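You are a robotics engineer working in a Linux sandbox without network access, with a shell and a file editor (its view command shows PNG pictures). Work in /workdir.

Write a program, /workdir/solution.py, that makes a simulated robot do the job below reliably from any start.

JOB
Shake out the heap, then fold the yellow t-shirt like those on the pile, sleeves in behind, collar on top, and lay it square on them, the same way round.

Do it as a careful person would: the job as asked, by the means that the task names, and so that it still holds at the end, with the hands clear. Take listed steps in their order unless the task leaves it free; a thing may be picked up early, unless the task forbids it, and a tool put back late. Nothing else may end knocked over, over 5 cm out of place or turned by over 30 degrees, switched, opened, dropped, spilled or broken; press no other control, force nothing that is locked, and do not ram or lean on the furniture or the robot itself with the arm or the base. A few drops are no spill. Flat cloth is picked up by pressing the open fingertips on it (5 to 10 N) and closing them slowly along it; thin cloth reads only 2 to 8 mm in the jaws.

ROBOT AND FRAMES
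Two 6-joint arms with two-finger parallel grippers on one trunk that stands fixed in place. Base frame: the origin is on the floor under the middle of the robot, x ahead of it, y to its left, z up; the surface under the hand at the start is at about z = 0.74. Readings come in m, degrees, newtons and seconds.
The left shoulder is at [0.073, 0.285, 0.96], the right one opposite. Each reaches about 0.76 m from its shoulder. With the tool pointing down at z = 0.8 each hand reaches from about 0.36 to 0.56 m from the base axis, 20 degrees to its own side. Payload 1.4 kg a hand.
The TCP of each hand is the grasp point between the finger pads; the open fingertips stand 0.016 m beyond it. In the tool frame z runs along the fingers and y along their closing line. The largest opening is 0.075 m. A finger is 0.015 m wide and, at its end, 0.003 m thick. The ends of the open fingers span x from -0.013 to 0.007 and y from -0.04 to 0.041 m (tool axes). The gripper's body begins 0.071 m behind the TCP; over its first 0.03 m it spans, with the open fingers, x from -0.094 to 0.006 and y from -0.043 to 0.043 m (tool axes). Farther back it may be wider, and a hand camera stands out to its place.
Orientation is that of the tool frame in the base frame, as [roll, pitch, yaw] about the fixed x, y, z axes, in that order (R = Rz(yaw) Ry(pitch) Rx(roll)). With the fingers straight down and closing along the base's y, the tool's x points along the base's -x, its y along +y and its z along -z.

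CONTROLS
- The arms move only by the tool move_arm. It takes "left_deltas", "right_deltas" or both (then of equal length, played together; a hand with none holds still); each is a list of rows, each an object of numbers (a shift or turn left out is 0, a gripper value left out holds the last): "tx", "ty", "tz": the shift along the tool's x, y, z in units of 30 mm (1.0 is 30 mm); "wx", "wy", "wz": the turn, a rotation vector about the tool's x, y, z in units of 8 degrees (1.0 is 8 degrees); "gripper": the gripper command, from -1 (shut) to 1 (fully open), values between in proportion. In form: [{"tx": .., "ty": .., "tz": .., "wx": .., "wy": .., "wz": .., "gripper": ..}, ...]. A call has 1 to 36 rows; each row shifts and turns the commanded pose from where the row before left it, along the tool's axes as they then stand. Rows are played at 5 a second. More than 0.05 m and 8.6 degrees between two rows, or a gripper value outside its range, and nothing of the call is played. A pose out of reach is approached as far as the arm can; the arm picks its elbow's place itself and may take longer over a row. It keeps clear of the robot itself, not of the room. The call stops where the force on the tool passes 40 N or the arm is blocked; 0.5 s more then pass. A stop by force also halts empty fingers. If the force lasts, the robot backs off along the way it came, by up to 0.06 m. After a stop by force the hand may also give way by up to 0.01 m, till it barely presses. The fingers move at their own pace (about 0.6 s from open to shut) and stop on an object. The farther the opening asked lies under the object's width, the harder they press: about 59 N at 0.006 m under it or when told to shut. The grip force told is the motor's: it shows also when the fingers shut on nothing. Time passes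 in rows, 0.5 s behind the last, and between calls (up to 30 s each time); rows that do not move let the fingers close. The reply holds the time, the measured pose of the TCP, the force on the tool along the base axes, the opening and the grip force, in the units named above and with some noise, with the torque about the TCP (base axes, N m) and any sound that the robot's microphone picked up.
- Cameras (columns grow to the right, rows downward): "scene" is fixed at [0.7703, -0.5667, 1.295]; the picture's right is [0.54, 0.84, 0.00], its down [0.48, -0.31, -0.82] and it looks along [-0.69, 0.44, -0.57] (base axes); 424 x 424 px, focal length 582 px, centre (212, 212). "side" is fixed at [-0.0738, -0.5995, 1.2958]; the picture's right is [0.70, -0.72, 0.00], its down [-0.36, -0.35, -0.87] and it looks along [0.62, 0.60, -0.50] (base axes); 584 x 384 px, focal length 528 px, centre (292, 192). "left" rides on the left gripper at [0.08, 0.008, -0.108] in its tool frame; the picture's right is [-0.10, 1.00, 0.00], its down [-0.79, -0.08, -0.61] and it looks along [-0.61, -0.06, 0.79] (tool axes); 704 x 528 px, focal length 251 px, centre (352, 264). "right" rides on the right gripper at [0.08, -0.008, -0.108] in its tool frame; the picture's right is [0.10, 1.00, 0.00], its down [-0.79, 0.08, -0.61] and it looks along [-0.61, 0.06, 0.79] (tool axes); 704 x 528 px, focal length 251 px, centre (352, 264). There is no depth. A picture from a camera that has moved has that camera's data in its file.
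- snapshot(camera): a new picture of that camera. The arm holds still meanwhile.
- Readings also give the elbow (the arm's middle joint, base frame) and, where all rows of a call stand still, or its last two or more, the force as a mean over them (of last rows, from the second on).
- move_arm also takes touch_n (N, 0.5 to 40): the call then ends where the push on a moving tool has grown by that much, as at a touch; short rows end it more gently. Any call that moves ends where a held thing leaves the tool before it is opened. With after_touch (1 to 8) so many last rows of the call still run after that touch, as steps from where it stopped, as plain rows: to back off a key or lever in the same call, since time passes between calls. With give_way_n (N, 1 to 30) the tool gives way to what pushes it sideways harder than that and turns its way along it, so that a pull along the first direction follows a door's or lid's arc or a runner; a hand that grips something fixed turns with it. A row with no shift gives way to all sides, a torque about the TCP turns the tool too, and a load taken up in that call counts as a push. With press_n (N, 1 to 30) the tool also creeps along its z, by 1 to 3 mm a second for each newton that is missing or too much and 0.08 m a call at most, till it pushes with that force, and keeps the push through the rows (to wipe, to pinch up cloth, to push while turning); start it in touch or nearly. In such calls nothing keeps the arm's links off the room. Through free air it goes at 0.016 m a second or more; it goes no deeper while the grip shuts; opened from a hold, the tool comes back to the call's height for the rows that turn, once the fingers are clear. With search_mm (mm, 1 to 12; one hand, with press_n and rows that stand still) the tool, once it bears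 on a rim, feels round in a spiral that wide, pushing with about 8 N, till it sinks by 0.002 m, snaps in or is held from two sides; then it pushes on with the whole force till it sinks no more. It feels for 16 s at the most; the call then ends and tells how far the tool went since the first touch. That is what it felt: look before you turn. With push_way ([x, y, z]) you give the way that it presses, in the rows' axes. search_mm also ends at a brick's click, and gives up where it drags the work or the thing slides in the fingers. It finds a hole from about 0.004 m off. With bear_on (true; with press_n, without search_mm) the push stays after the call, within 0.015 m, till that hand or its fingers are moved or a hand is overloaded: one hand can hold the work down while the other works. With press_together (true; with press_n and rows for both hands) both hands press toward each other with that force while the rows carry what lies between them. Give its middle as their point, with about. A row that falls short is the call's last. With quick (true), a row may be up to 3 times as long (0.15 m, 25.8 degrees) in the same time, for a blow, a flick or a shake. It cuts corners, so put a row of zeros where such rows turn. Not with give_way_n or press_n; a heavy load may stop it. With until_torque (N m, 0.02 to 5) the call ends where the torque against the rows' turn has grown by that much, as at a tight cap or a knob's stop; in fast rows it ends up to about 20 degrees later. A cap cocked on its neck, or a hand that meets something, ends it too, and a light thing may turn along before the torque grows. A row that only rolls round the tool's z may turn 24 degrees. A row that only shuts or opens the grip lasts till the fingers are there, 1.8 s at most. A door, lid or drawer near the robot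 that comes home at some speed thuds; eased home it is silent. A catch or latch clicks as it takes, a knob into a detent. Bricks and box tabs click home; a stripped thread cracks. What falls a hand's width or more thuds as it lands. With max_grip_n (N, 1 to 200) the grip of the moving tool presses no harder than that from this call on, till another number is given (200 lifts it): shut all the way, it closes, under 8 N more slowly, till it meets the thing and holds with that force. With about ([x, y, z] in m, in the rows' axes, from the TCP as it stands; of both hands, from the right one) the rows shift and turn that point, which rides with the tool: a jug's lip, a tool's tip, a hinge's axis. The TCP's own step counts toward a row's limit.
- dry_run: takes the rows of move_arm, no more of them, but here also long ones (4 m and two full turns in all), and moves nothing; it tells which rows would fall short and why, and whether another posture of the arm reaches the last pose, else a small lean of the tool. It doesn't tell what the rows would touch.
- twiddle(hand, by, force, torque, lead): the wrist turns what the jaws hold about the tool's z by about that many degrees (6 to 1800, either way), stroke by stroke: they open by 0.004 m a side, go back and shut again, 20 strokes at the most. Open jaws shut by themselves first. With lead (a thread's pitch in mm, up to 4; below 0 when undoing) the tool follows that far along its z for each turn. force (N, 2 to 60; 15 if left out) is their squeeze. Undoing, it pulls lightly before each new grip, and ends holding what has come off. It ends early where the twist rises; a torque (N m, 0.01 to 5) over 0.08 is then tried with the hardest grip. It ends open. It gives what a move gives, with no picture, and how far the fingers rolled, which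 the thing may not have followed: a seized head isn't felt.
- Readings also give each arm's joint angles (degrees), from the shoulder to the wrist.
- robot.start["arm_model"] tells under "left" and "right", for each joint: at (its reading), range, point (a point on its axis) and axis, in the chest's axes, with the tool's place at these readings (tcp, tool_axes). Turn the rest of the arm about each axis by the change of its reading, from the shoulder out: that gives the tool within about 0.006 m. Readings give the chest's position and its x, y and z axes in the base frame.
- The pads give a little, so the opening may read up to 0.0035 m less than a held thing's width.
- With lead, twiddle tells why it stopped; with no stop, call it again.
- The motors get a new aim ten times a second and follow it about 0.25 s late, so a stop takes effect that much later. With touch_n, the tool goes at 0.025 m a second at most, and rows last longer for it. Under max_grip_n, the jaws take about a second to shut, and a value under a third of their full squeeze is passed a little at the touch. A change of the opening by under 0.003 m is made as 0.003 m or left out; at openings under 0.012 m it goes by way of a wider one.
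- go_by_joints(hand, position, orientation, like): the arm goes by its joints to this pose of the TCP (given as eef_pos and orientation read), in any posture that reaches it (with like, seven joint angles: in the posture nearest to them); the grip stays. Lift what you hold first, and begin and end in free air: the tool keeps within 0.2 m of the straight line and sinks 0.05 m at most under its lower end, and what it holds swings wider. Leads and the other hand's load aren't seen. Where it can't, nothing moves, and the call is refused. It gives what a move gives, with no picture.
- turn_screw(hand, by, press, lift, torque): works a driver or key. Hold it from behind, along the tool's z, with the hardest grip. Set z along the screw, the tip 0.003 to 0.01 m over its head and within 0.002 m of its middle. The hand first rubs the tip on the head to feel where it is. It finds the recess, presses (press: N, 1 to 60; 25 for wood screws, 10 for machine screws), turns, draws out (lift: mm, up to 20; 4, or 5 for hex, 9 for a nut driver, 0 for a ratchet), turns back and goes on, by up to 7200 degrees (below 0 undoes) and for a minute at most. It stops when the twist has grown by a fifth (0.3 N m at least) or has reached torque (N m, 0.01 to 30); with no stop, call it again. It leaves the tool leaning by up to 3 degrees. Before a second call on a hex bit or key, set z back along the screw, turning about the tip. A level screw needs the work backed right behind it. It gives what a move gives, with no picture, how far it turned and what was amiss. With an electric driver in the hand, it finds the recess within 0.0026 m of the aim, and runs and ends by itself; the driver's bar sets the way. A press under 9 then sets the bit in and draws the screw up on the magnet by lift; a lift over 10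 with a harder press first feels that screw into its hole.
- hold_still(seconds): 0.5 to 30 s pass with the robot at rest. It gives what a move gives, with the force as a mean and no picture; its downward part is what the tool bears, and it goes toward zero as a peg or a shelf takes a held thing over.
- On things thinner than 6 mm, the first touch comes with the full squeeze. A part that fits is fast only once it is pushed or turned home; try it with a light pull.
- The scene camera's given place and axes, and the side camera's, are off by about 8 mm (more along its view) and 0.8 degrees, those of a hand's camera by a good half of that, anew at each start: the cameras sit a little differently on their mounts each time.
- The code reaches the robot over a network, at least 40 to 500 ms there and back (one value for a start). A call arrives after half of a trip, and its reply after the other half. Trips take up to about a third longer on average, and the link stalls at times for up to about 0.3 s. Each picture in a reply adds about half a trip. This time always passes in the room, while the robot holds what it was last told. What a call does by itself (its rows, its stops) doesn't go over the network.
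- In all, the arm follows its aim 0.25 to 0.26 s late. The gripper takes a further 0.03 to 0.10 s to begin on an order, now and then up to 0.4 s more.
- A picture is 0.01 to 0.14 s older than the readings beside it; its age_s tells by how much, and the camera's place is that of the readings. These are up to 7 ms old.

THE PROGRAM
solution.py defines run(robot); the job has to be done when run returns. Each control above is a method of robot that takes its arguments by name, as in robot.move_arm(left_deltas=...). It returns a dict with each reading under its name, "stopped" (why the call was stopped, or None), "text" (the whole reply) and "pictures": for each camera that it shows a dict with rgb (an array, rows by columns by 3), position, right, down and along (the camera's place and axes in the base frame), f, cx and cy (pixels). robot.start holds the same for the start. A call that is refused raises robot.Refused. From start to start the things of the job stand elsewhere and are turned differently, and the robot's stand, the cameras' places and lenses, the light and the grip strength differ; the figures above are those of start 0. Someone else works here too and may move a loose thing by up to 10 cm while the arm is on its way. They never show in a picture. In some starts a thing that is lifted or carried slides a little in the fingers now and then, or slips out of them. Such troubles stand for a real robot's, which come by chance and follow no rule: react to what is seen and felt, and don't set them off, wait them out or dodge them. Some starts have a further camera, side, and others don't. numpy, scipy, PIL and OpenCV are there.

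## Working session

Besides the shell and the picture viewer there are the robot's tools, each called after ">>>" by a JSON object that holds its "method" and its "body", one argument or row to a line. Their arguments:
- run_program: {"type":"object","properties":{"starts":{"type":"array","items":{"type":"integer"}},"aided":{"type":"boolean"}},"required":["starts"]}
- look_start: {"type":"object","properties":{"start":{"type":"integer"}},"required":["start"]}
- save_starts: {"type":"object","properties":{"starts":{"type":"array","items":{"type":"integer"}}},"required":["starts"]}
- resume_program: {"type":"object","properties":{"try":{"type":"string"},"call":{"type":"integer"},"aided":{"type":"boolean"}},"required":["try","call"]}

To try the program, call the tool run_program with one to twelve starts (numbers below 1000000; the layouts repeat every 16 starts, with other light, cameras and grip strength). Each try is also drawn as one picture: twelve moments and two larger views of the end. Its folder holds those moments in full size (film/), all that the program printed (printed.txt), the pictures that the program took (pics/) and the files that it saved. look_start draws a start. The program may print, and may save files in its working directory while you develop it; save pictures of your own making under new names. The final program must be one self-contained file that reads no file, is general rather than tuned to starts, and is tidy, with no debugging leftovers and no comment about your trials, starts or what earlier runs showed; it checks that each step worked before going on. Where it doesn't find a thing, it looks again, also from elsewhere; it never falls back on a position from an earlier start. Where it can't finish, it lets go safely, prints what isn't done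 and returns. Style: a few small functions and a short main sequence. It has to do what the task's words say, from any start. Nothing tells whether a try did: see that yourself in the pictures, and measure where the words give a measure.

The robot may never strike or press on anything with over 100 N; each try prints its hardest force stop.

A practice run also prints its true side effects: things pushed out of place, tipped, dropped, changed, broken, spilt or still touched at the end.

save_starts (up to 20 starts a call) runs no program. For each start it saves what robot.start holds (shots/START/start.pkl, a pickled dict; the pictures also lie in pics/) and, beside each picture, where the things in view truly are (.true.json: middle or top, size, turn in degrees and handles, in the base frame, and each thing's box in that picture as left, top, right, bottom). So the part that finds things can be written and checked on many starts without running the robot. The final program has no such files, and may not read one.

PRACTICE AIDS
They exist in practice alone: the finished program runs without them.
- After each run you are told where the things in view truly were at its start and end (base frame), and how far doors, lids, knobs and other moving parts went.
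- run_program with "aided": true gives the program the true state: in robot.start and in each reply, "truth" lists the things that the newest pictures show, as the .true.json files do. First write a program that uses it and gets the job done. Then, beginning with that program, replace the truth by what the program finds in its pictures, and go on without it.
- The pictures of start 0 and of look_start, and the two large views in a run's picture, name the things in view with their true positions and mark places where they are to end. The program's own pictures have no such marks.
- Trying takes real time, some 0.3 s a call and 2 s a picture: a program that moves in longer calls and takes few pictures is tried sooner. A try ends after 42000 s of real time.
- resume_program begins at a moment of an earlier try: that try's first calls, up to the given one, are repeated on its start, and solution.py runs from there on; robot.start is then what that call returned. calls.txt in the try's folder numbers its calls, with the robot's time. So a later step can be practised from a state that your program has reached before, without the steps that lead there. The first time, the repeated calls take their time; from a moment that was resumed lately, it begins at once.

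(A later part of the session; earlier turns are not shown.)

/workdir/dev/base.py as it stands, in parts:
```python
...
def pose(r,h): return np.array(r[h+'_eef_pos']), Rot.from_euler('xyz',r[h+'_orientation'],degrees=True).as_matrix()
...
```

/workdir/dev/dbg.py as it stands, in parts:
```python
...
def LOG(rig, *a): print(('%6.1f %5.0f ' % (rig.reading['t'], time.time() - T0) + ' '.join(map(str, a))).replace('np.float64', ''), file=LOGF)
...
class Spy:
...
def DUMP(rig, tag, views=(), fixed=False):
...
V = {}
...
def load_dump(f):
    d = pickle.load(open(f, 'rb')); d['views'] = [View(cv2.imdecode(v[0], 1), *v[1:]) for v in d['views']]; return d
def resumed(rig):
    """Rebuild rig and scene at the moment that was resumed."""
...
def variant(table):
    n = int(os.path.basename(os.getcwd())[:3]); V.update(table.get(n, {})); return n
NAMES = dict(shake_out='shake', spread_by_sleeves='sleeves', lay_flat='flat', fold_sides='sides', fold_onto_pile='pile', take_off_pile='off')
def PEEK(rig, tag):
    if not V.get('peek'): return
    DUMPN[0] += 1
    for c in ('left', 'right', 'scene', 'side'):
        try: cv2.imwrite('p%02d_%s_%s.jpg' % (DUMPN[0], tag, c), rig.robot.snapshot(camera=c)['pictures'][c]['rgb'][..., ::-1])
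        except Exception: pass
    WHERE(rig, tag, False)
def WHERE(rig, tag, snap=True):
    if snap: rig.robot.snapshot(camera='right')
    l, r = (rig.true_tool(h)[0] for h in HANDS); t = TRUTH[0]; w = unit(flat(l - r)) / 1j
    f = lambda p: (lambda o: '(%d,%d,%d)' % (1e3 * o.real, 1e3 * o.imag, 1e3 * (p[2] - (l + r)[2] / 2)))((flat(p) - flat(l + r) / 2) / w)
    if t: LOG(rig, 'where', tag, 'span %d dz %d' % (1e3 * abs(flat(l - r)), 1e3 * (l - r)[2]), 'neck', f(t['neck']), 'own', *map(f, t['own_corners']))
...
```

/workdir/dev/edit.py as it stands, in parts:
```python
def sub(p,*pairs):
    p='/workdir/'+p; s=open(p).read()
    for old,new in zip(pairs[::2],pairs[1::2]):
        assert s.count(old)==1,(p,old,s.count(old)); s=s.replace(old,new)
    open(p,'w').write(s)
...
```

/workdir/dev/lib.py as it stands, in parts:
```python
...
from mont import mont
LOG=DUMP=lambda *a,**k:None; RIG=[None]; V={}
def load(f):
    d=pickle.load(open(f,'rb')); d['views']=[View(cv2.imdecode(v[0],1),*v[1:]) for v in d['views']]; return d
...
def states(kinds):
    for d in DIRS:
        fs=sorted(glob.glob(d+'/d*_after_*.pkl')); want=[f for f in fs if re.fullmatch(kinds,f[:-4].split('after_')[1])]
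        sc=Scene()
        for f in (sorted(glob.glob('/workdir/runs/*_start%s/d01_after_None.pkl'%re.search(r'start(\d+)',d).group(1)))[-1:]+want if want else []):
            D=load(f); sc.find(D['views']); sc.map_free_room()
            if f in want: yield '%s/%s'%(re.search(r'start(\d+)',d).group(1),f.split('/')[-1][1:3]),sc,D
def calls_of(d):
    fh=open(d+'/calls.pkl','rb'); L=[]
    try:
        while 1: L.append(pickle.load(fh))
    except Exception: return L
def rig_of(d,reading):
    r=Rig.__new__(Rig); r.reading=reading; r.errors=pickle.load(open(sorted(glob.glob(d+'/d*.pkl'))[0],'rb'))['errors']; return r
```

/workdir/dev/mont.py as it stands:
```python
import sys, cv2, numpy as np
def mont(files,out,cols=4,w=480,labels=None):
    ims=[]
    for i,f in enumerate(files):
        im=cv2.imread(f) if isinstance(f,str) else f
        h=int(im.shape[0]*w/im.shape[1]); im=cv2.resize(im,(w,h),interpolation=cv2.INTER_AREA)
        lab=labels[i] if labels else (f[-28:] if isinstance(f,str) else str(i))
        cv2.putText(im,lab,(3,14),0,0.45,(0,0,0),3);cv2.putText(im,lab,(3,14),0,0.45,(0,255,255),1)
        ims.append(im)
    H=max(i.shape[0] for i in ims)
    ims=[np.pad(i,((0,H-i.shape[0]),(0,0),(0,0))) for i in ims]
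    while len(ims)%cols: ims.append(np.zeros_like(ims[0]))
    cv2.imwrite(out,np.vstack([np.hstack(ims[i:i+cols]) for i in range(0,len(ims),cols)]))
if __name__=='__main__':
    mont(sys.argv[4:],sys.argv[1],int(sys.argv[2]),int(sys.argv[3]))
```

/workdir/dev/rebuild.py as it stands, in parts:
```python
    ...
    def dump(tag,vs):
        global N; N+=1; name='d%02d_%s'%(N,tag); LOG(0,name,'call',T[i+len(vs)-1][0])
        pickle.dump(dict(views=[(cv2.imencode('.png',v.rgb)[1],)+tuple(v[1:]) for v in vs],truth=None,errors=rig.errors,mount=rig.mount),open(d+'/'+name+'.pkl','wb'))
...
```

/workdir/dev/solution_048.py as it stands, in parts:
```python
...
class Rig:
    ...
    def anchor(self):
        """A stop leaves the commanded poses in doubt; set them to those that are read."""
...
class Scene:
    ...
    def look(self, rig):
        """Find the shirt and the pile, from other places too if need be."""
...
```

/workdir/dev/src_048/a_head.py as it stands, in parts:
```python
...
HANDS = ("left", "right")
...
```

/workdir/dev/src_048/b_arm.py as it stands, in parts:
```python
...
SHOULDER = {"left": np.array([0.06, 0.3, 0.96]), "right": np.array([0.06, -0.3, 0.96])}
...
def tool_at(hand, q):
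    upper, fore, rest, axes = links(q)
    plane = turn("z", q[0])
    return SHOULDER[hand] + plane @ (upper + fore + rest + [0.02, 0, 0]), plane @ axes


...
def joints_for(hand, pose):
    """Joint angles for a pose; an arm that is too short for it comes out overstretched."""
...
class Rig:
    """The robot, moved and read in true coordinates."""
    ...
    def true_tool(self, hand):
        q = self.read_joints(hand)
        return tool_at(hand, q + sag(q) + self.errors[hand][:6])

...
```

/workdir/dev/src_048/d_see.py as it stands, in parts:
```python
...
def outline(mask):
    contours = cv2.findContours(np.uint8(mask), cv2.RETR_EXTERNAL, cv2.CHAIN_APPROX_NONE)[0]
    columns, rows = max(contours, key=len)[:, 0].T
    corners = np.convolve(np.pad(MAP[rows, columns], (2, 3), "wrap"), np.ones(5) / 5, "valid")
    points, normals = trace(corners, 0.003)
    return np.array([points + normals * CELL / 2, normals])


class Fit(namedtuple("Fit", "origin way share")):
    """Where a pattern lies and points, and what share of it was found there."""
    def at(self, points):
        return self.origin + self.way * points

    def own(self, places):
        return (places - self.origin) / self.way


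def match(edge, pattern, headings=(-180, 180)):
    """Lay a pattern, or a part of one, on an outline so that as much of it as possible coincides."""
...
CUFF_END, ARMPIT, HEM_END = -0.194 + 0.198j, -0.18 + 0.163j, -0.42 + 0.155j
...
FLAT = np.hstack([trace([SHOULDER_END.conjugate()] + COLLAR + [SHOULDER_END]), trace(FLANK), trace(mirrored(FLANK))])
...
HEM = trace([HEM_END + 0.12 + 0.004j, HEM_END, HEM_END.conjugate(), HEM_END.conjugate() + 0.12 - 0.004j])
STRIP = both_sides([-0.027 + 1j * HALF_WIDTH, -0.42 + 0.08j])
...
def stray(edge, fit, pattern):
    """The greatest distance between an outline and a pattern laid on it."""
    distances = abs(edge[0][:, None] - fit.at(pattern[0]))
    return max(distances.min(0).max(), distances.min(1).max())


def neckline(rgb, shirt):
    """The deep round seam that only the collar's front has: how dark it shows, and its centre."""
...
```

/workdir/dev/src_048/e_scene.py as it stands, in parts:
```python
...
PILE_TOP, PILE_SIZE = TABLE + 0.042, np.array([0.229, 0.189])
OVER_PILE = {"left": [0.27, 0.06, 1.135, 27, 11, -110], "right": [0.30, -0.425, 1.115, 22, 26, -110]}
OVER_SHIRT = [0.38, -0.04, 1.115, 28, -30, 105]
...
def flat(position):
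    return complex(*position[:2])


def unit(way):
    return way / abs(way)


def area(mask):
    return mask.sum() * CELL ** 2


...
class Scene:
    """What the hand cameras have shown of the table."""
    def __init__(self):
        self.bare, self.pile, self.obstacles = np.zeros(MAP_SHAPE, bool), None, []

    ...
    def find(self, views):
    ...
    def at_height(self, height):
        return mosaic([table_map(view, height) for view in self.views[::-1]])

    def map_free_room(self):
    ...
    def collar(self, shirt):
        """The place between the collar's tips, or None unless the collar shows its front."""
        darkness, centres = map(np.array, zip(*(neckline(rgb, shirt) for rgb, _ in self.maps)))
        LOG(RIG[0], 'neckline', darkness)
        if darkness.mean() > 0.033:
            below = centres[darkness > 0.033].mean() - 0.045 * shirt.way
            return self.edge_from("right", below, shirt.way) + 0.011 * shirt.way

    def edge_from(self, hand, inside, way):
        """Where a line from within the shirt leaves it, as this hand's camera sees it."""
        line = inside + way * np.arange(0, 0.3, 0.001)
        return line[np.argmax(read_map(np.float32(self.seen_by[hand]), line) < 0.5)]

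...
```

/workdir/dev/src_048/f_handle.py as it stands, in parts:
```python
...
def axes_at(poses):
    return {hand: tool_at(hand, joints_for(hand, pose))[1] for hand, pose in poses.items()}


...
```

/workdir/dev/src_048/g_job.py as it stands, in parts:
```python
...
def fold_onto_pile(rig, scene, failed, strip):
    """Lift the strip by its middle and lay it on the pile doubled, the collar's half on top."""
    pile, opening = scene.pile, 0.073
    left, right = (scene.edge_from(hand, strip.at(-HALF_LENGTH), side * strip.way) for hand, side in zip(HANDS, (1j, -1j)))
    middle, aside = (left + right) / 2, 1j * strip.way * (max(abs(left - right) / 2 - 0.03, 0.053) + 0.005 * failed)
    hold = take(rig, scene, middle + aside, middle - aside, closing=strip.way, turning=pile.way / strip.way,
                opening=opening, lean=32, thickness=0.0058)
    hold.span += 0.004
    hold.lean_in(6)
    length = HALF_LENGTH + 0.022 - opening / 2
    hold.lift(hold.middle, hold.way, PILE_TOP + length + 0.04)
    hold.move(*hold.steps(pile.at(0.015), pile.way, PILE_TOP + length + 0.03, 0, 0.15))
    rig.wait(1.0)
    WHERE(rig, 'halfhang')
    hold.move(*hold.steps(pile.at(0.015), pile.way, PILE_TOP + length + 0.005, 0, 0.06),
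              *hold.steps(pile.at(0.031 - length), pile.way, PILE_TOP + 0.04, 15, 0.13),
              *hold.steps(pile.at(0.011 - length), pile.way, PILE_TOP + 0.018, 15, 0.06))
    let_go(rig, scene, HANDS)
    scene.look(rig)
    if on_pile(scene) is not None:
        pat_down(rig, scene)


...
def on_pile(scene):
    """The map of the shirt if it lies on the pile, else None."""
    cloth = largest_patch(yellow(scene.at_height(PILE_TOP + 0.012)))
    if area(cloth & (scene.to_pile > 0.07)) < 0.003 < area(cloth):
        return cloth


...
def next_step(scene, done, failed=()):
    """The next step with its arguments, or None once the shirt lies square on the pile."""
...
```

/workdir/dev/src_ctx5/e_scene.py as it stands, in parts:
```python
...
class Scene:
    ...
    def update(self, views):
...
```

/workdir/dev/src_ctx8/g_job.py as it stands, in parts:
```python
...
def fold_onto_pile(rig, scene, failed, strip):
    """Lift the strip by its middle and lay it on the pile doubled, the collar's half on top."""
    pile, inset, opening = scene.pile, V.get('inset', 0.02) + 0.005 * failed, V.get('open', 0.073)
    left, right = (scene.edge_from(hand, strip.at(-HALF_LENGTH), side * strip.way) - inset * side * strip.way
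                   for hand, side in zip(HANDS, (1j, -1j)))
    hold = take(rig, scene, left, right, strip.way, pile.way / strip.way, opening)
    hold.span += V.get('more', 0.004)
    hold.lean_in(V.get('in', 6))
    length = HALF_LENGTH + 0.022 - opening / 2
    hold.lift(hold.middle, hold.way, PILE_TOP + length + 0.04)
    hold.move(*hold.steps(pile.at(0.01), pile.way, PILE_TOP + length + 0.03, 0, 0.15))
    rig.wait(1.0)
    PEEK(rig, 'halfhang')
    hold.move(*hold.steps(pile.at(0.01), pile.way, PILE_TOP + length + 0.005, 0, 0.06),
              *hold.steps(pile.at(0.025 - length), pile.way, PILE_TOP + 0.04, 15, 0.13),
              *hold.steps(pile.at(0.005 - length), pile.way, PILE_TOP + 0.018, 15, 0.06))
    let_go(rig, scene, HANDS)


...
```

View /workdir/dev/m1.png

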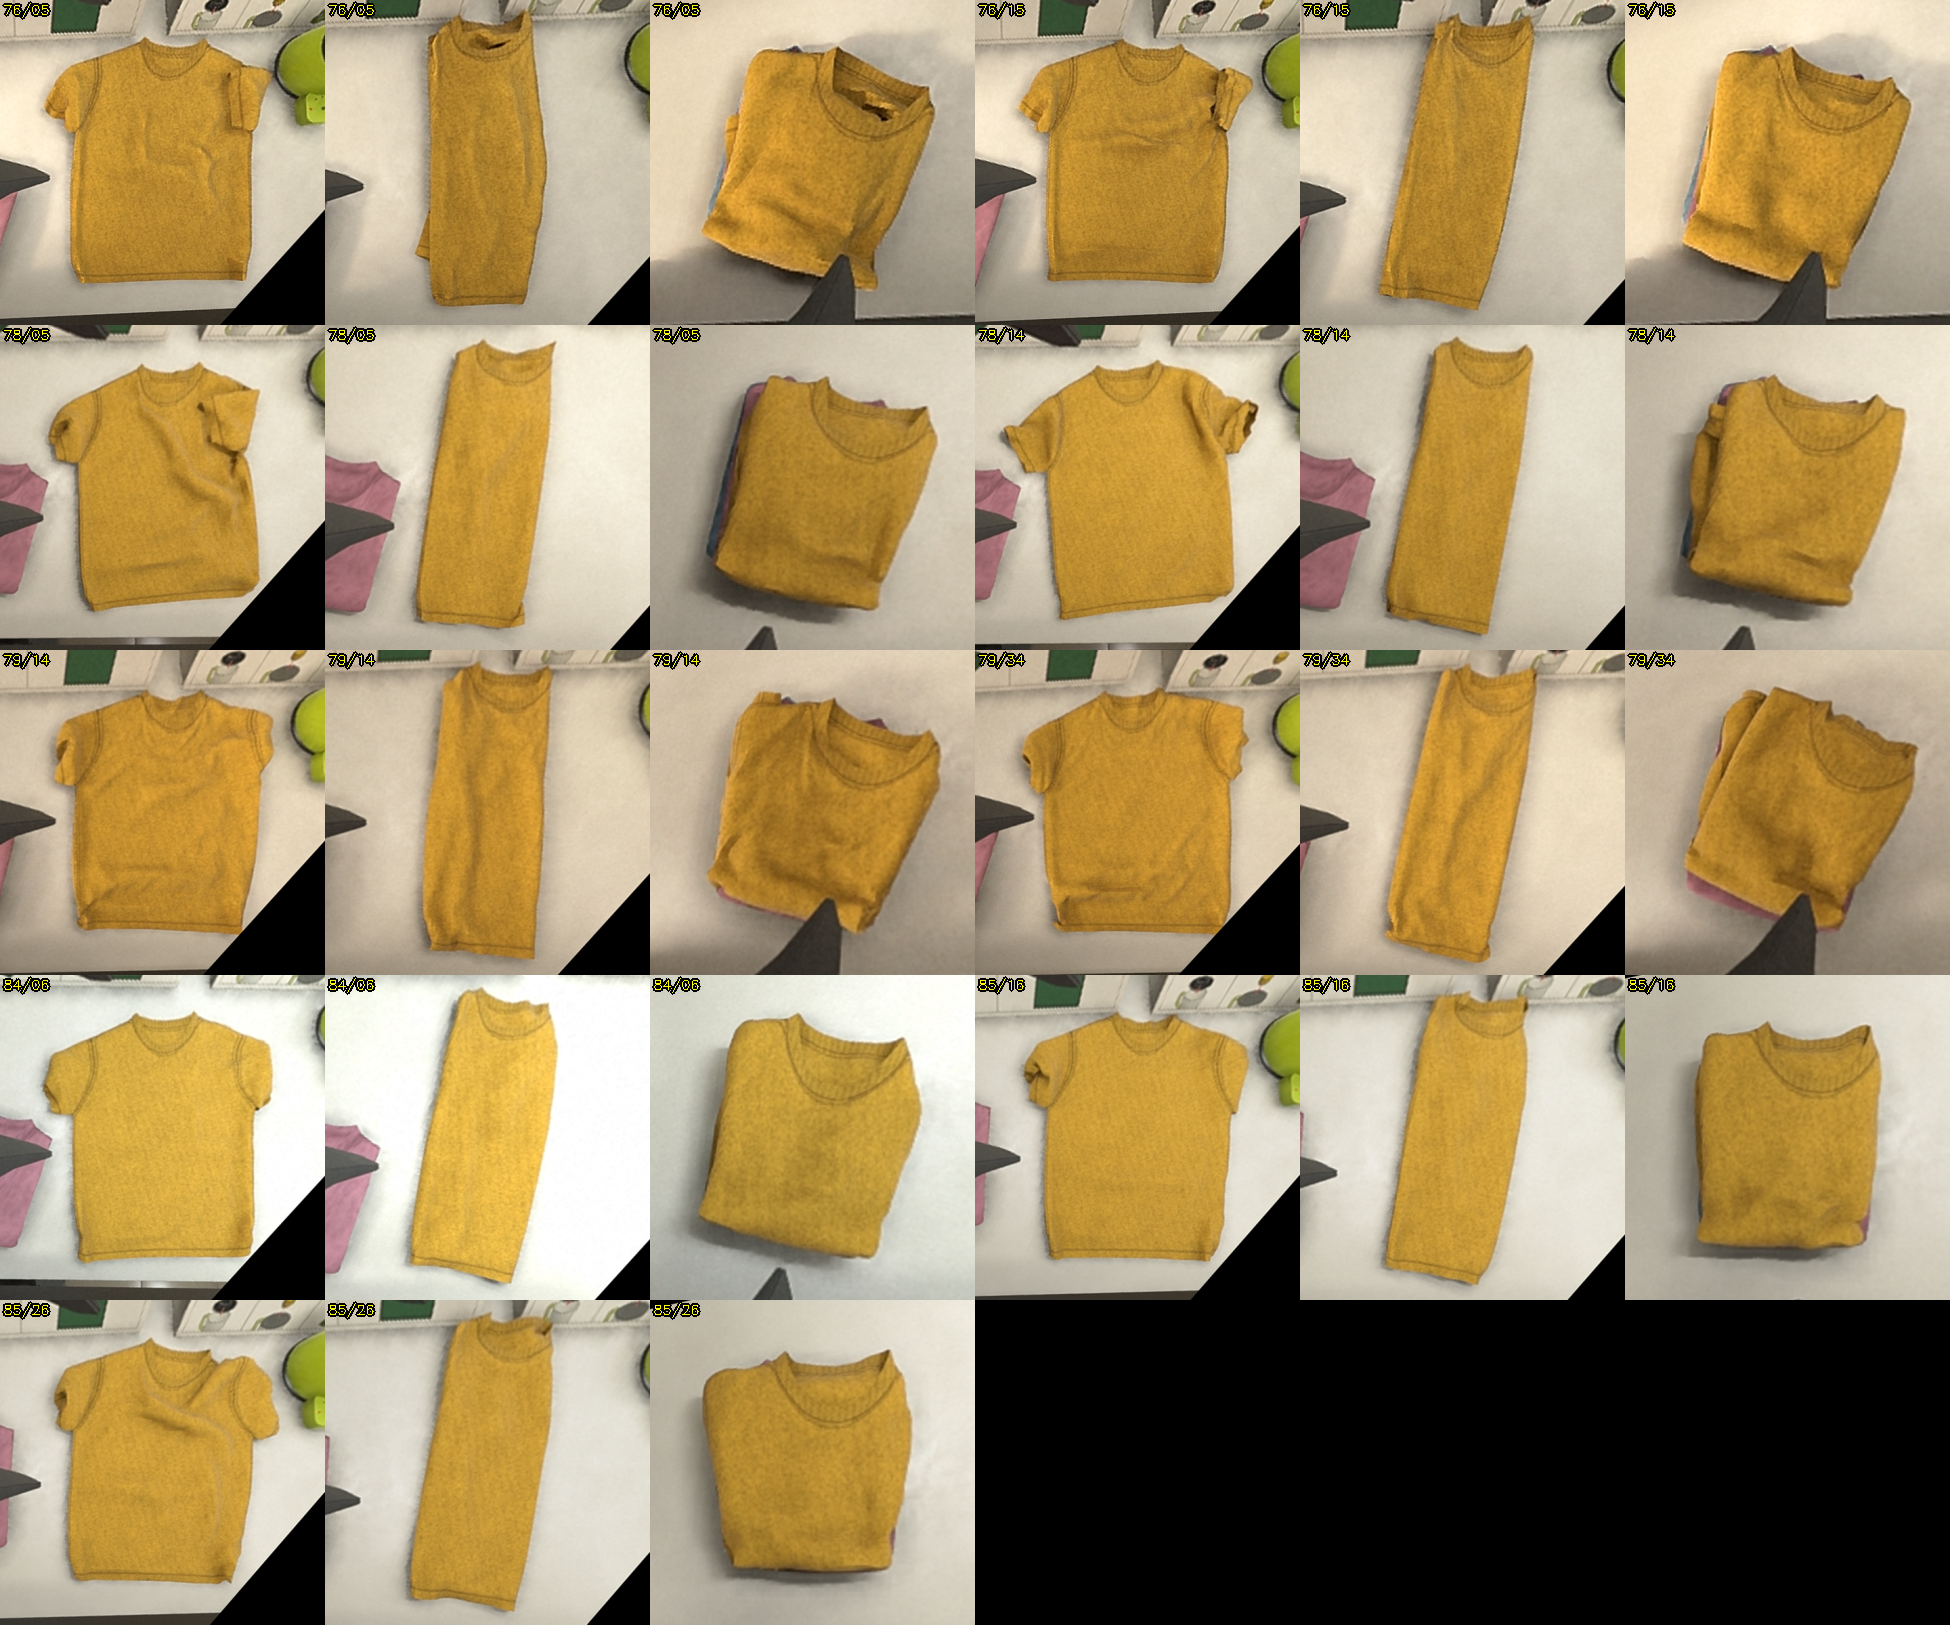

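```bash
cd /workdir/dev; cat > strips2.py <<'E'
"""cache strip scenes + result"""
from lib import *
prev=None; out=[]; fl=None
for name,sc,D in states('.*'):
    cl=on_pile(sc)
    if cl is None:
        if area(sc.shirt)>.105: fl=name
        if not .055<area(sc.shirt)<.085: continue
        e=outline(sc.shirt); st=match(e,STRIP,(-54,55))
        if stray(e,st,STRIP)>.035: continue
        dk,ce=zip(*(neckline(r,st) for r,_ in sc.maps)); o=st.own(np.array(ce)[np.array(dk)>.033].mean())
        S={k:v for k,v in sc.__dict__.items() if k not in('views','maps','obstacles')}; S={k:(np.float32(v) if getattr(v,'dtype',0)==np.float64 else tuple(v) if k=='pile' else v) for k,v in S.items()}; S['bare']=S['bare'].copy()
        prev=dict(name=name,flat=fl,scene=S,strip=tuple(st._replace(origin=sc.edge_from("right", st.at(-0.1), st.way) + 0.011 * st.way)),c0=o.imag); continue
    if prev is None: continue
    best=max((neckline(sc.at_height(PILE_TOP+.025),sc.pile._replace(origin=sc.pile.at(u))) for u in (0,-.02j)),key=lambda b:b[0])
    prev['c1']=sc.pile.own(best[1]).imag; out.append(prev); prev=None
pickle.dump(out,open('strips.pkl','wb'))
E
python3 strips2.py 046 047 048; cat > t6.py <<'E'
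from lib import *
import lib
class R: start=pickle.load(open('/workdir/shots/0/start.pkl','rb'))
def scene_of(s):
    sc=Scene(); sc.__dict__.update(s['scene']); sc.pile=Fit(*sc.pile); sc.obstacles=[(sc.to_pile,PILE_TOP,0),(sc.to_things,1.,.25)]; return sc
def dry(sc,fn,*a):
    rig=Rig(R()); rig.pose={'left':np.array(OVER_SHIRT,float),'right':np.array(OVER_PILE['right'],float)}; H=[]
    def move(*steps,quick=False):
        for s in steps: rig.pose={h:np.array(s.get(h,rig.pose[h]),float) for h in HANDS}
        H.append(rig.pose)
    rig.move=move; rig.wait=lambda s:0; rig.width=lambda h:.007; rig.true_tool=lambda h:tool_at(h,joints_for(h,rig.pose[h])); sc.look=lambda r:0; lib.on_pile=lambda s:None
    fn(rig,sc,0,*a); return H
def desc(P):
    w=unit(flat(P['left'])-flat(P['right']))/1j; ax=axes_at(P)
    return ' '.join('%s(%3d,%3d,%3d)'%(h[0],k*np.degrees(np.arcsin((flat(ax[h][:,2])/w).imag)),np.degrees(np.arcsin((flat(ax[h][:,2])/w).real)),(np.angle(flat(ax[h][:,1])/w,deg=1)+90)%180-90) for h,k in zip(HANDS,(-1,1)))
if __name__=='__main__':
  for s in sorted(pickle.load(open('strips.pkl','rb')),key=lambda s:s['c1']-s['c0']):
    sc=scene_of(s); st=Fit(*s['strip']); H=dry(sc,fold_onto_pile,st); k,n=s['name'].split('/')
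    txt=open(sorted(glob.glob('/workdir/runs/*_start%s/log.txt'%k))[-1]).read().split('d%s_after'%n)[1].split('_after')[0]
    print(s['name'],'shift %3d way %3d r %.3f'%(1e3*(s['c1']-s['c0']),np.angle(st.way,deg=1),abs(flat(H[3]['left'])-flat(SHOULDER['left']))),desc(H[3]),'|',desc(H[5]),' '.join('%s/%s'%x for x in re.findall(r"shut \[\('left', 0.00(\d+)\), \('right', 0.00(\d+)",txt)))
E
python3 t6.py
```

```text
Traceback (most recent call last):
  File "/workdir/dev/t6.py", line 18, in <module>
    sc=scene_of(s); st=Fit(*s['strip']); H=dry(sc,fold_onto_pile,st); k,n=s['name'].split('/')
                                           ~~~^^^^^^^^^^^^^^^^^^^^^^
  File "/workdir/dev/t6.py", line 12, in dry
    fn(rig,sc,0,*a); return H
    ~~^^^^^^^^^^^^^
  File "/workdir/src/g_job.py", line 184, in fold_onto_pile
    WHERE(rig, 'halfhang')
    ^^^^^
NameError: name 'WHERE' is not defined
```

```bash
cd /workdir/dev; sed -i 's/^LOG=DUMP=lambda/LOG=DUMP=WHERE=PEEK=lambda/' lib.py; python3 t6.py
```

```text
76/05 shift -40 way   0 r 0.613 l( 33,  0,  0) r( 31,  0,  0) | l( 38,  6,  1) r( 37,  0,  0) 
79/34 shift -38 way -10 r 0.608 l( 37,  0,  0) r( 32,  0,  0) | l( 42,  6,  1) r( 37,  0,  0) 
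76/15 shift -29 way -12 r 0.628 l( 42,  4,  6) r( 31,  0,  0) | l( 48,  6,  5) r( 38,  0,  0) 
78/05 shift -28 way  -9 r 0.597 l( 31,  2,  4) r( 36,  0,  0) | l( 38,  8,  5) r( 42, -2,  0) 
85/16 shift -26 way -10 r 0.621 l( 41,  1,  1) r( 31,  0,  0) | l( 46,  2,  2) r( 43,  2,  1) 
74/15 shift -23 way -10 r 0.597 l( 33,  0,  0) r( 22,  0,  0) | l( 39,  0,  0) r( 28, 28, -4) 56/62 62/7
78/14 shift -21 way -12 r 0.597 l( 31,  4,  8) r( 37,  0,  0) | l( 38,  9,  8) r( 43, -2,  0) 
79/14 shift -18 way  -5 r 0.608 l( 34,  0,  0) r( 34,  0,  0) | l( 40,  4,  0) r( 40,  0,  0) 
85/26 shift -16 way -10 r 0.623 l( 41,  2,  3) r( 31,  0,  0) | l( 46,  2,  3) r( 43,  2,  1) 
75/06 shift -16 way -10 r 0.602 l( 30,  5, 10) r( 38,  0,  0) | l( 38,  7,  9) r( 44,  0,  0) 65/68
64/10 shift -15 way  -9 r 0.595 l( 31,  1,  2) r( 22,  0,  0) | l( 37,  0,  2) r( 29, 33, -6) 65/73
80/08 shift -13 way -11 r 0.619 l( 27, 14, 26) r( 22,  0,  0) | l( 35,  1, 23) r( 33, 30, -6) 
81/05 shift  -7 way   0 r 0.507 l( 31,  0,  0) r( 36,  0,  0) | l( 29, 15,  1) r( 42,  0,  0) 
84/06 shift  -5 way -11 r 0.613 l( 43,  0,  0) r( 31,  0,  0) | l( 49,  6,  1) r( 38,  0,  0) 
55/07 shift  -5 way   0 r 0.576 l( 31,  0,  0) r( 22,  0,  0) | l( 37,  1,  0) r( 25,  3,  1) 68/67
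86/06 shift  -5 way  -5 r 0.584 l( 31,  0,  0) r( 37,  0,  0) | l( 37,  4,  0) r( 43,  0,  0) 
77/07 shift  -5 way  -4 r 0.566 l( 32,  0,  0) r( 32,  0,  0) | l( 37,  5,  0) r( 51, 10, -2) 
66/06 shift  -4 way  -5 r 0.605 l( 31,  3,  6) r( 37,  0,  0) | l( 37,  9,  6) r( 42, -2,  0) 65/81
65/21 shift  -4 way   0 r 0.543 l( 34,  0,  0) r( 34,  0,  0) | l( 31, 16,  2) r( 40,  0,  0) 73/65
73/09 shift  -4 way  -1 r 0.576 l( 31,  0,  0) r( 22,  0,  0) | l( 37,  0,  0) r( 32, 32, -6) 75/71
83/10 shift  -2 way -11 r 0.606 l( 37,  0,  0) r( 32,  0,  0) | l( 43,  5,  1) r( 38,  0,  0) 
70/06 shift  -1 way  -4 r 0.577 l( 31,  0,  0) r( 37,  0,  0) | l( 37,  5,  0) r( 43,  0,  0) 72/67
54/06 shift  -1 way  -4 r 0.574 l( 31,  0,  0) r( 37,  0,  0) | l( 37,  4,  0) r( 43,  0,  0) 66/66
60/09 shift   0 way   0 r 0.574 l( 31,  0,  0) r( 31,  0,  0) | l( 36,  6,  1) r( 37,  0,  0) 67/7
52/06 shift   0 way  -4 r 0.579 l( 31,  0,  0) r( 31,  0,  0) | l( 37,  8,  1) r( 38,  0,  0) 42/62 44/6 43/64
69/18 shift   1 way   0 r 0.581 l( 31,  0,  0) r( 37,  0,  0) | l( 37,  3,  0) r( 45,  0,  0) 68/73
72/20 shift   3 way   0 r 0.604 l( 31,  0,  0) r( 33,  0,  0) | l( 37,  3,  0) r( 39,  0,  0) 68/66
82/08 shift   3 way  -6 r 0.589 l( 31,  0,  0) r( 36,  0,  0) | l( 37,  9,  1) r( 42, -1,  0) 
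56/18 shift   4 way   0 r 0.544 l( 31,  0,  0) r( 37,  0,  0) | l( 37,  3,  0) r( 43,  0,  0) 51/65 65/65
67/07 shift   5 way  -8 r 0.593 l( 31,  0,  0) r( 35,  0,  0) | l( 37,  5,  1) r( 41,  0,  0) 67/7
87/06 shift   6 way  -3 r 0.610 l( 34,  0,  0) r( 22,  0,  0) | l( 39,  1,  0) r( 24,  4,  1) 
71/07 shift   9 way   0 r 0.618 l( 34,  0,  0) r( 22,  0,  0) | l( 39,  1,  0) r( 25,  4,  1) 68/72
53/21 shift  13 way   0 r 0.565 l( 31,  0,  0) r( 37,  0,  0) | l( 36,  4,  1) r( 49, -2,  4) 69/73
```

```bash
cd /workdir/dev; tail -3 dbg.py | cut -c1-300; cat > t7.py <<'E'
from lib import *
for s in sorted(pickle.load(open('strips.pkl','rb')),key=lambda s:s['c1']-s['c0']):
    k,n=s['name'].split('/')
    if int(k)>75: continue
    d=sorted(glob.glob('/workdir/runs/*_start%s'%k))[-1]; st=Fit(*s['strip'])
    txt=open(d+'/log.txt').read().split('d%s_after'%n)[1].split('_after')[0]; c0=int(re.search(r'call (\d+)',txt).group(1))
    C=[c for c in calls_of(d) if c0<c[0]<c0+9]; tp=float(re.search(r'(\S+)\s+\S+ pressed',txt).group(1)); i=min(range(len(C)),key=lambda i:abs(C[i][3]['t']-tp)); o=''
    for h in HANDS:
        o+=' '+h[0]
        for c in C[i:i+3]:
            p,A=rig_of(d,c[3]).true_tool(h); q=st.own(flat(p))+.215; sg=np.sign((flat(A[:,1])/st.way).real)
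            o+='(%d,%d,%.0f;%.1f)'%(q.real*1e3,q.imag*1e3,(p[2]-.74)*1e3,73*A[2,1]*sg)
    print(s['name'],'%3d'%(1e3*(s['c1']-s['c0'])),o,re.search(r'halfhang (.*)',txt).group(1))
E
python3 t7.py
```

```text
        hold.span = s0 + ds; hold.sideways = dict(left=sw['left'] - l, right=sw['right'] + r)
        hold.move({**hold.step(hold.middle, hold.way, h0 + np.array([dz, -dz]) / 2), 'rows': 3}, {'rows': 2}); WHERE(rig, tag)
    go('dz+15', dz=.015); go('back'); go('l+10', l=10); go('r+10', r=10); go('span-20', ds=-.02); go('back'); hold.height = h0
74/15 -23  l(0,54,3;0.3)(-1,52,1;-0.1)(1,50,1;0.7) r(0,-53,1;-0.1)(0,-53,1;-0.1)(2,-50,1;0.3) span 110 dz 4 neck (30,-12,-170) own (-2,49,-182) (-3,-22,-198) (5,61,-102) (24,-48,-106)
75/06 -16  l(0,52,7;0.6)(1,51,7;0.7)(0,48,5;-0.6) r(1,-51,6;0.3)(1,-51,6;0.3)(3,-47,6;0.6) span 108 dz -5 neck (26,2,-175) own (-22,22,-181) (-5,-15,-184) (-11,48,-100) (12,-37,-124)
64/10 -15  l(1,51,7;0.2)(1,50,5;0.6)(3,47,6;-0.0) r(-1,-54,-1;-0.8)(-1,-54,-2;-0.7)(-1,-51,-2;-0.0) span 106 dz 1 neck (17,-31,-177) own (-17,39,-166) (-10,-11,-172) (-19,12,-117) (7,-52,-115)
55/07  -5  l(0,55,1;-0.3)(0,53,-1;0.1)(2,50,-0;0.5) r(0,-56,0;-0.1)(0,-56,0;0.0)(0,-53,0;-0.2) span 113 dz -1 neck (27,-17,-182) own (-11,28,-176) (-18,-31,-181) (-20,-3,-112) (13,-48,-97)
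66/06  -4  l(1,50,7;0.6)(1,48,7;0.8)(1,46,6;-0.3) r(0,-51,2;-0.1)(0,-51,2;-0.1)(1,-49,1;-0.2) span 108 dz 0 neck (36,-16,-180) own (-24,39,-178) (-12,-35,-176) (-15,36,-131) (15,-28,-115)
65/21  -4  l(2,48,9;0.5)(3,46,9;0.6)(6,43,8;1.0) r(0,-57,3;-0.3)(0,-57,3;-0.3)(2,-54,3;0.3) span 104 dz -5 neck (22,2,-175) own (-6,34,-194) (7,-21,-177) (-5,56,-115) (14,-17,-132)
73/09  -4  l(1,51,9;0.6)(1,49,7;0.5)(4,45,8;0.9) r(1,-53,3;0.5)(1,-53,3;0.5)(1,-51,3;0.0) span 107 dz 1 neck (33,-11,-173) own (-18,16,-192) (3,-19,-183) (-9,13,-119) (25,-47,-85)
70/06  -1  l(0,50,6;-0.1)(0,48,5;-0.0)(4,43,5;0.8) r(0,-55,4;-0.5)(0,-55,4;-0.5)(2,-52,5;0.8) span 110 dz -1 neck (17,3,-180) own (-30,20,-177) (-18,-7,-177) (-15,30,-120) (11,-28,-136)
54/06  -1  l(2,51,6;0.2)(2,49,6;0.4)(4,45,6;0.8) r(-1,-53,4;-0.1)(-1,-53,4;-0.1)(0,-49,4;0.4) span 109 dz -6 neck (33,1,-181) own (-10,42,-188) (-7,-38,-174) (-3,23,-134) (16,-49,-114)
60/09   0  l(0,55,7;-0.1)(-1,54,6;0.1)(0,50,6;0.5) r(2,-62,6;0.0)(2,-62,6;0.0)(4,-58,6;0.4) span 121 dz -2 neck (42,-33,-186) own (6,26,-186) (11,-28,-184) (17,17,-110) (35,-46,-126)
52/06   0  l(-1,63,-3;-0.5)(-1,60,-5;-0.5)(0,57,-4;0.4) r(0,-68,-1;-0.0)(0,-68,-1;0.1)(0,-66,-1;-0.6) span 132 dz -6 neck (26,-9,-182) own (-9,63,-187) (-17,-30,-166) (-12,-12,-117) (15,0,-119)
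69/18   1  l(3,51,4;0.7)(3,49,3;0.6)(7,44,3;1.1) r(0,-49,7;-0.3)(0,-49,7;-0.3)(2,-45,7;1.3) span 106 dz -9 neck (27,-10,-176) own (-11,8,-192) (3,-40,-190) (5,15,-137) (30,-36,-122)
72/20   3  l(5,58,4;0.1)(4,55,4;-0.0)(5,53,3;0.3) r(1,-60,5;0.1)(1,-60,5;0.1)(4,-56,5;0.8) span 122 dz 0 neck (16,12,-174) own (-23,34,-187) (-16,-43,-178) (-13,23,-131) (3,-28,-114)
56/18   4  l(3,52,2;0.4)(3,50,1;0.1)(7,45,1;1.0) r(1,-52,7;0.2)(1,-52,7;0.2)(4,-47,7;0.9) span 102 dz -2 neck (6,17,-169) own (-24,34,-189) (-8,-27,-184) (-21,45,-113) (13,-22,-110)
67/07   5  l(2,49,6;0.1)(3,50,6;0.4)(3,45,5;0.3) r(2,-55,4;0.0)(2,-55,4;0.0)(2,-52,4;0.3) span 114 dz -4 neck (31,0,-168) own (-16,55,-208) (-20,-37,-198) (-16,33,-113) (12,-36,-113)
71/07   9  l(2,51,6;0.6)(2,48,6;0.6)(4,47,5;0.9) r(-2,-53,2;-0.6)(-2,-53,2;-0.6)(-2,-50,2;0.2) span 108 dz -2 neck (30,-20,-172) own (-8,15,-178) (-3,-33,-183) (-18,45,-98) (11,-48,-109)
53/21  13  l(2,53,6;0.4)(1,52,5;0.3)(6,47,6;1.3) r(0,-49,7;0.4)(0,-49,7;0.4)(2,-45,7;0.5) span 102 dz -3 neck (41,1,-165) own (-18,13,-192) (-3,-22,-185) (-10,19,-124) (27,-33,-104)
```

```bash
cd /workdir/dev; cat > t7.py <<'E'
from lib import *
for s in sorted(pickle.load(open('strips.pkl','rb')),key=lambda s:s['c0']):
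    k,n=s['flat'].split('/')
    d=sorted(glob.glob('/workdir/runs/*_start%s'%k))[-1]
    sc=Scene()
    for f in (d+'/d01_after_None.pkl',glob.glob(d+'/d%s_*.pkl'%n)[0]): D=load(f); sc.find(D['views']); sc.map_free_room()
    e=outline(sc.shirt); whole,hem=(match(e,p,(-54,55)) for p in (FLAT,HEM)); col=sc.collar(whole) or sc.collar(hem); st=Fit(col,unit(col-hem.at(HEM_END.real)),1)
    o='way %3d whole %3d '%(np.angle(st.way,deg=1),1e3*st.own(whole.origin).imag)+'necks '+','.join('%d'%(1e3*st.own(neckline(r,whole)[1]).imag) for r,_ in sc.maps)+' sides '+' '.join('%d/%d'%tuple(1e3*st.own(sc.edge_from(h,st.at(-.32),g*st.way)).imag for g in (1j,-1j)) for h in HANDS)
    if int(k)<=75:
      txt=open(d+'/log.txt').read().split('d%s_after'%n)[1].split('_after')[0]; c0=int(re.search(r'call (\d+)',txt).group(1))
      C=[c for c in calls_of(d) if c0<c[0]<c0+19]; tp=float(re.search(r'(\S+)\s+\S+ pressed',txt).group(1)); i=min(range(len(C)),key=lambda i:abs(C[i][3]['t']-tp))
      for h in HANDS:
        o+=' '+h[0]
        for c in C[i+1:i+3]:
            p,A=rig_of(d,c[3]).true_tool(h); q=st.own(flat(p)); sg=np.sign((flat(A[:,1])/st.way).imag)
            o+='(%d,%.0f;%.1f)'%(q.imag*1e3,(p[2]-.74)*1e3,45*A[2,1]*sg)
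        o+='tw%d'%((np.angle(flat(A[:,1])/st.way/1j,deg=1)+90)%180-90)
      o+=' '+' '.join('%s/%s'%x for x in re.findall(r"shut \[\('left', 0.00(\d+)\), \('right', 0.00(\d+)",txt))+' '+re.findall(r'stretch (.*)',txt)[-1]
    print(s['name'],'%3d'%(1e3*s['c0']),o)
E
python3 t7.py
```

```text
79/14 -19 way  -4 whole   5 necks 0,0,0 sides 154/-156 160/-154
87/06 -17 way   1 whole -10 necks -9,2,9 sides 159/-151 159/-159
79/34 -17 way   1 whole   0 necks 0,0,0 sides 155/-164 159/-162
53/21 -12 way  -2 whole   4 necks -8,0,6 sides 153/-158 153/-158 l(77,4;-0.2)(80,3;0.4)tw4 r(85,0;0.0)(84,0;0.1)tw2 5/46 0.406 0.388 1.6
66/06 -10 way  -1 whole  -1 necks -4,0,5 sides 163/-150 160/-148 l(83,6;-0.6)(81,6;-0.2)tw35 r(83,-9;-0.0)(81,-8;0.1)tw2 21/48 0.407 0.388 0.3
71/07  -9 way  -1 whole  -4 necks -8,0,8 sides 159/-154 153/-157 l(82,2;-0.1)(80,2;-0.4)tw21 r(82,-1;0.2)(83,-1;0.1)tw4 36/43 0.399 0.379 2.9
86/06  -8 way  -1 whole   1 necks -4,3,1 sides 161/-152 159/-158
64/10  -8 way   2 whole  -2 necks 1,-4,1 sides 151/-160 157/-150 l(71,4;-0.0)(72,4;0.1)tw13 r(82,-8;0.3)(82,-7;0.0)tw0 38/42 0.381 0.369 -1.0
69/18  -7 way   1 whole   3 necks -9,1,5 sides 142/-161 136/-165 l(65,0;-0.7)(65,-0;-0.4)tw13 r(83,1;0.2)(84,1;-0.0)tw1 35/46 0.397 0.379 1.6
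82/08  -6 way   4 whole   2 necks -7,3,3 sides 152/-161 148/-163
78/05  -5 way   1 whole -11 necks -4,0,5 sides 159/-149 163/-147
60/09  -5 way   0 whole  -2 necks -8,3,5 sides 164/-151 157/-156 l(84,3;-0.0)(84,3;0.0)tw22 r(81,0;0.1)(84,0;0.1)tw0 29/38 0.395 0.378 2.3
52/06  -3 way  -1 whole -12 necks -9,4,9 sides 168/-138 162/-144 l(94,-6;-0.1)(95,-6;0.1)tw16 r(81,-8;-0.0)(81,-7;-0.0)tw0 39/4 0.395 0.379 2.1
85/16  -1 way  -2 whole   2 necks -7,1,6 sides 159/-150 159/-156
67/07  -1 way   1 whole   2 necks -7,0,6 sides 159/-159 157/-156 l(79,1;-0.2)(79,1;0.2)tw10 r(84,-1;0.2)(84,-2;0.0)tw2 41/43 0.411 0.393 1.3
85/26  -1 way  -4 whole   0 necks -5,4,6 sides 166/-137 164/-142
70/06  -1 way  -4 whole   1 necks -1,4,-1 sides 158/-156 160/-156 l(81,3;-0.4)(81,3;0.4)tw4 r(80,-2;0.1)(83,-2;0.1)tw1 29/35 0.394 0.379 3.7
65/21  -1 way   1 whole  -4 necks -4,1,3 sides 152/-159 154/-163 l(74,7;-0.2)(74,7;-0.1)tw8 r(80,-6;-0.1)(81,-6;0.1)tw1 29/48 0.387 0.368 2.5
56/18   0 way   1 whole  -8 necks 0,1,0 sides 157/-157 165/-153 l(78,-2;-0.2)(79,-3;0.1)tw10 r(82,1;0.3)(83,2;-0.0)tw2 41/48 0.401 0.38 2.8
74/15   0 way   1 whole  -7 necks -3,0,3 sides 158/-161 156/-157 l(82,-1;-0.2)(80,-1;0.1)tw10 r(81,-3;0.5)(83,-3;0.0)tw3 42/4 0.413 0.401 0.3
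76/05   0 way  -1 whole -12 necks -9,2,10 sides 164/-148 156/-153
73/09   1 way  -1 whole   1 necks 0,-2,3 sides 162/-153 172/-143 l(85,4;-0.7)(86,4;0.3)tw-6 r(82,-0;0.3)(83,0;0.0)tw1 37/48 0.387 0.37 0.7
75/06   1 way  -1 whole  -3 necks -4,2,2 sides 160/-157 154/-159 l(81,5;-0.4)(81,5;0.0)tw7 r(82,-0;0.3)(81,-0;0.0)tw1 36/43 0.399 0.385 3.4
81/05   1 way  -2 whole   0 necks -3,0,3 sides 154/-154 156/-157
77/07   1 way   0 whole   2 necks -9,0,9 sides 169/-142 157/-146
80/08   2 way   1 whole  -1 necks -2,3,0 sides 152/-151 156/-153
76/15   3 way  -2 whole  -5 necks -8,3,9 sides 166/-143 160/-143
72/20   4 way  -4 whole  13 necks -3,0,2 sides 162/-149 166/-146 l(89,-1;-0.2)(87,-0;-0.3)tw25 r(82,-1;-0.1)(82,-0;0.2)tw0 37/42 0.41 0.389 2.6
54/06   4 way   0 whole   0 necks 1,0,0 sides 160/-160 165/-150 l(79,4;-0.6)(80,4;0.2)tw4 r(81,-3;0.3)(84,-3;-0.1)tw1 38/42 0.409 0.385 1.6
84/06   5 way   1 whole  -3 necks -3,0,3 sides 161/-147 165/-145
55/07   5 way   0 whole -12 necks -5,-1,8 sides 159/-152 157/-149 l(83,-4;-0.3)(82,-4;-0.2)tw17 r(81,-4;-0.0)(82,-4;-0.1)tw0 4/46 0.399 0.38 3.9
78/14   6 way   5 whole  -2 necks -3,0,3 sides 159/-152 161/-153
83/10  10 way   1 whole   8 necks -5,0,4 sides 161/-151 162/-151
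```

```bash
cd /workdir; cat dev/exp8.py; cat dev/res.sh; cat dev/peek.py; grep _after runs/048_start78/log.txt | head -7; sed -n 100,112p runs/048_start78/calls.txt
```

```text
def main(rig):
    n = variant(eval(open('/workdir/dev/variant.txt').read()))
    scene = resumed(rig); LOG(rig, V)
    done = [shake_out]
    for k in range(V.get('steps', 1)):
        step = next_step(scene, done)
        if step is None or step[0].__name__ in V.get('not', ('shake_out', 'take_off_pile')): break
        step[0](rig, scene, V.get('failed', 0), *step[1:])
        done.append(step[0]); scene.look(rig); DUMP(rig, 'after_' + NAMES[step[0].__name__], scene.views)
    LOG(rig, next_step(scene, done) and 'more')
def run(robot):
    rig = RIG[0] = Rig(Spy(robot))
    try: main(rig)
    except Exception as e:
        LOG(rig, traceback.format_exc()); print(repr(e)[:150])
#!/bin/sh
# usage: res.sh 015 [cols width] -> log + montage of a resumed try
cd /workdir; for d in runs/$1*; do grep -v "^ *File\|~~\|\^^" $d/log.txt | sed -E 's/ own .* top / top /; s/np.complex128//g; s/([0-9]\.[0-9]{3})[0-9]+/\1/g' | cut -c1-150; python3 dev/show.py dev/m1.png ${2:-4} ${3:-400} $(ls $d/d*.jpg $d/d*.pkl 2>/dev/null| sort); done
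"""peek.py RUN.. : close-ups -> dev/m2.png"""
import sys; sys.path.insert(0,'/workdir/dev')
from show import *
ims=[];labs=[]; opt=dict(a[1:].split('=') for a in sys.argv[1:] if a[0]=='-')
for f in sum((sorted(glob.glob('/workdir/runs/%s*/p*%s*.jpg'%(d,opt.get('k','')))) for d in sys.argv[1:] if d[0]!='-'),[]):
    im=cv2.imread(f); n=500
    if f.endswith(('left.jpg','right.jpg')): c,h=(352,250),int(opt.get('h',150))
    else: m=largest_patch(yellow(im[...,::-1].copy())); y,x=np.nonzero(m if m.sum()>50 else ~m); c=((x.min()+x.max())/2,(y.min()+y.max())/2); h=max(np.ptp(x),np.ptp(y))*.5+15
    ims.append(cv2.warpAffine(im,np.array([[2*h/n,0,c[0]-h],[0,2*h/n,c[1]-h]]),(n,n),flags=cv2.WARP_INVERSE_MAP|cv2.INTER_CUBIC)); labs.append(f[14:17]+' '+f.split('/')[-1][4:-4])
mont(ims,'/workdir/dev/m2.png',int(opt.get('c',4)),int(opt.get('w',340)),labs)
  28.2 0 d01_after_None call 28
 106.2 0 d02_after_shake call 59
 154.7 0 d03_after_sleeves call 77
 204.2 0 d04_after_flat call 96
 252.6 0 d05_after_sides call 112
 337.4 0 d06_after_pile call 128
 375.8 0 d07_after_pat call 145
100 230.1 s move_arm
101 233.5 s move_arm
102 234.5 s move_arm
103 235.4 s move_arm
104 236.4 s move_arm
105 240.5 s move_arm
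106 244.1 s move_arm
107 246.5 s move_arm
108 252.4 s move_arm
109 252.6 s snapshot
110 252.9 s snapshot
111 260.1 s move_arm
112 260.3 s snapshot
```

```bash
cd /workdir; cat > dev/exp11.py <<'E'
def pat_down(rig, scene): pass
def resumed2(rig):
    k = re.search(r'start(\d+)', os.getcwd()).group(1)
    if int(k) < 76: return resumed(rig)
    scene = Scene()
    for f in sorted(glob.glob('/workdir/runs/048_start%s/d0[1-4]*.pkl' % k)):
        D = load_dump(f); rig.errors, rig.mount = D['errors'], D['mount']; scene.find(D['views']); scene.map_free_room()
    rig.anchor(); scene.look(rig); return scene
def main(rig):
    n = variant(eval(open('/workdir/dev/variant.txt').read()))
    scene = resumed2(rig); LOG(rig, V); DUMP(rig, 'after_start', scene.views)
    done = [shake_out, spread_by_sleeves, lay_flat]
    for k in range(V.get('steps', 1)):
        step = next_step(scene, done)
        if step is None or step[0].__name__ in V.get('not', ('shake_out', 'take_off_pile')): break
        step[0](rig, scene, V.get('failed', 0), *step[1:]); done.append(step[0])
        if step[0] is not fold_onto_pile: scene.look(rig)
        DUMP(rig, 'after_' + NAMES[step[0].__name__], scene.views)
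    LOG(rig, next_step(scene, done) and 'more')
def run(robot):
    rig = RIG[0] = Rig(Spy(robot))
    try: main(rig)
    except Exception as e:
        LOG(rig, traceback.format_exc()); print(repr(e)[:150])
E
cat > /tmp/e.py <<'E'
exec(open('dev/edit.py').read())
sub('src/g_job.py','''    hold.span += 0.004
''','''    PEEK(rig, 'pinched')
    hold.span += 0.004
''','''PILE_TOP + length + 0.04)
''','''PILE_TOP + length + 0.04)
    PEEK(rig, 'lifted')
''','''    WHERE(rig, 'halfhang')
''','''    PEEK(rig, 'halfhang')
''','''PILE_TOP + 0.018, 15, 0.06))
''','''PILE_TOP + 0.018, 15, 0.06))
    PEEK(rig, 'laid')
''')
E
python3 /tmp/e.py; echo "{49:dict(peek=1)}" > dev/variant.txt; ./mk.sh exp11
```

```text
(no output)
```

>>> {"method": "resume_program", "body": {
  "try": "048_start78",
  "call": 111,
  "aided": true
}}

```text
start 78: the program ran to its end; ended at 357 s after 24 calls; force stops 0; side effects: none; picture: runs/050_start78/film.png
truly, at the start (base frame, m): yellow t-shirt middle [0.366, -0.355, 0.772], its own corners (two of the hem, then the upper outer ends) [[0.37, -0.434, 0.741], [0.362, -0.362, 0.741], [0.464, -0.305, 0.741], [0.289, -0.41, 0.741]], the middle of its top edge [0.388, -0.271, 0.745], 21% lying open; folded pink t-shirt middle [0.361, 0.026, 0.771], turned -105.0 degrees; folded blue t-shirt middle [0.371, 0.026, 0.75], turned -107.0 degrees
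truly, at the end (base frame, m): yellow t-shirt middle [0.347, 0.027, 0.798], its own corners (two of the hem, then the upper outer ends) [[0.441, 0.057, 0.786], [0.426, -0.005, 0.786], [0.374, 0.038, 0.792], [0.378, -0.031, 0.809]], the middle of its top edge [0.434, -0.036, 0.783], 26% lying open; folded pink t-shirt middle [0.361, 0.026, 0.771], turned -105.0 degrees; folded blue t-shirt middle [0.371, 0.026, 0.75], turned -107.0 degrees
```

```bash
cd /workdir; ls -d runs/049* runs/05*; cut -c1-250 runs/050_start78/log.txt
```

```text
runs/050_start78
 279.7  1162 {}
 279.7  1162 d01_after_start call 8 open 0.46 own [[0.224, -0.153, 0.742], [0.232, -0.195, 0.742], [0.52, -0.206, 0.743], [0.536, -0.269, 0.749]] neck [0.626, -0.267, 0.742] top 0.77
 279.7  1162 area 0.065 whole 0.39 -11 near 0.49 -5 far 0.87 -8 top 0.41 -35 other 0.56 94 stray 0.016
 288.9  1178 pressed {'left': ((11.5), 2.2, [0.432, -0.167, 0.74, 22.625, -22.424, -42.744]), 'right': ((9.7), 6.0, [0.415, -0.272, 0.74, -0.166, 39.616, 90.259])}
 289.9  1185 level {'left': ((-0.3), 5.3), 'right': ((0.4), 6.2)}
 296.9  1262 shut [('left', 0.0045), ('right', 0.0066)]
 309.4  1385 shut [('left', 0.0045), ('right', 0.0069)]
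 327.0  1556 shut [('left', 0.0048), ('right', 0.0069)]
 356.1  1745 d02_after_pile call 24 open 0.26 own [[0.441, 0.057, 0.786], [0.426, -0.005, 0.786], [0.374, 0.038, 0.792], [0.378, -0.031, 0.809]] neck [0.434, -0.036, 0.783] top 0.823
 356.1  1746 pile stray 0.035 uncovered 0.0002 neck 0.031 out 0.013 (-0.024-0.036j) [-0.012 -0.001 -0.     0.004]
 356.1  1746 morels: cannot access 'runs/049*': No such file or directory
```

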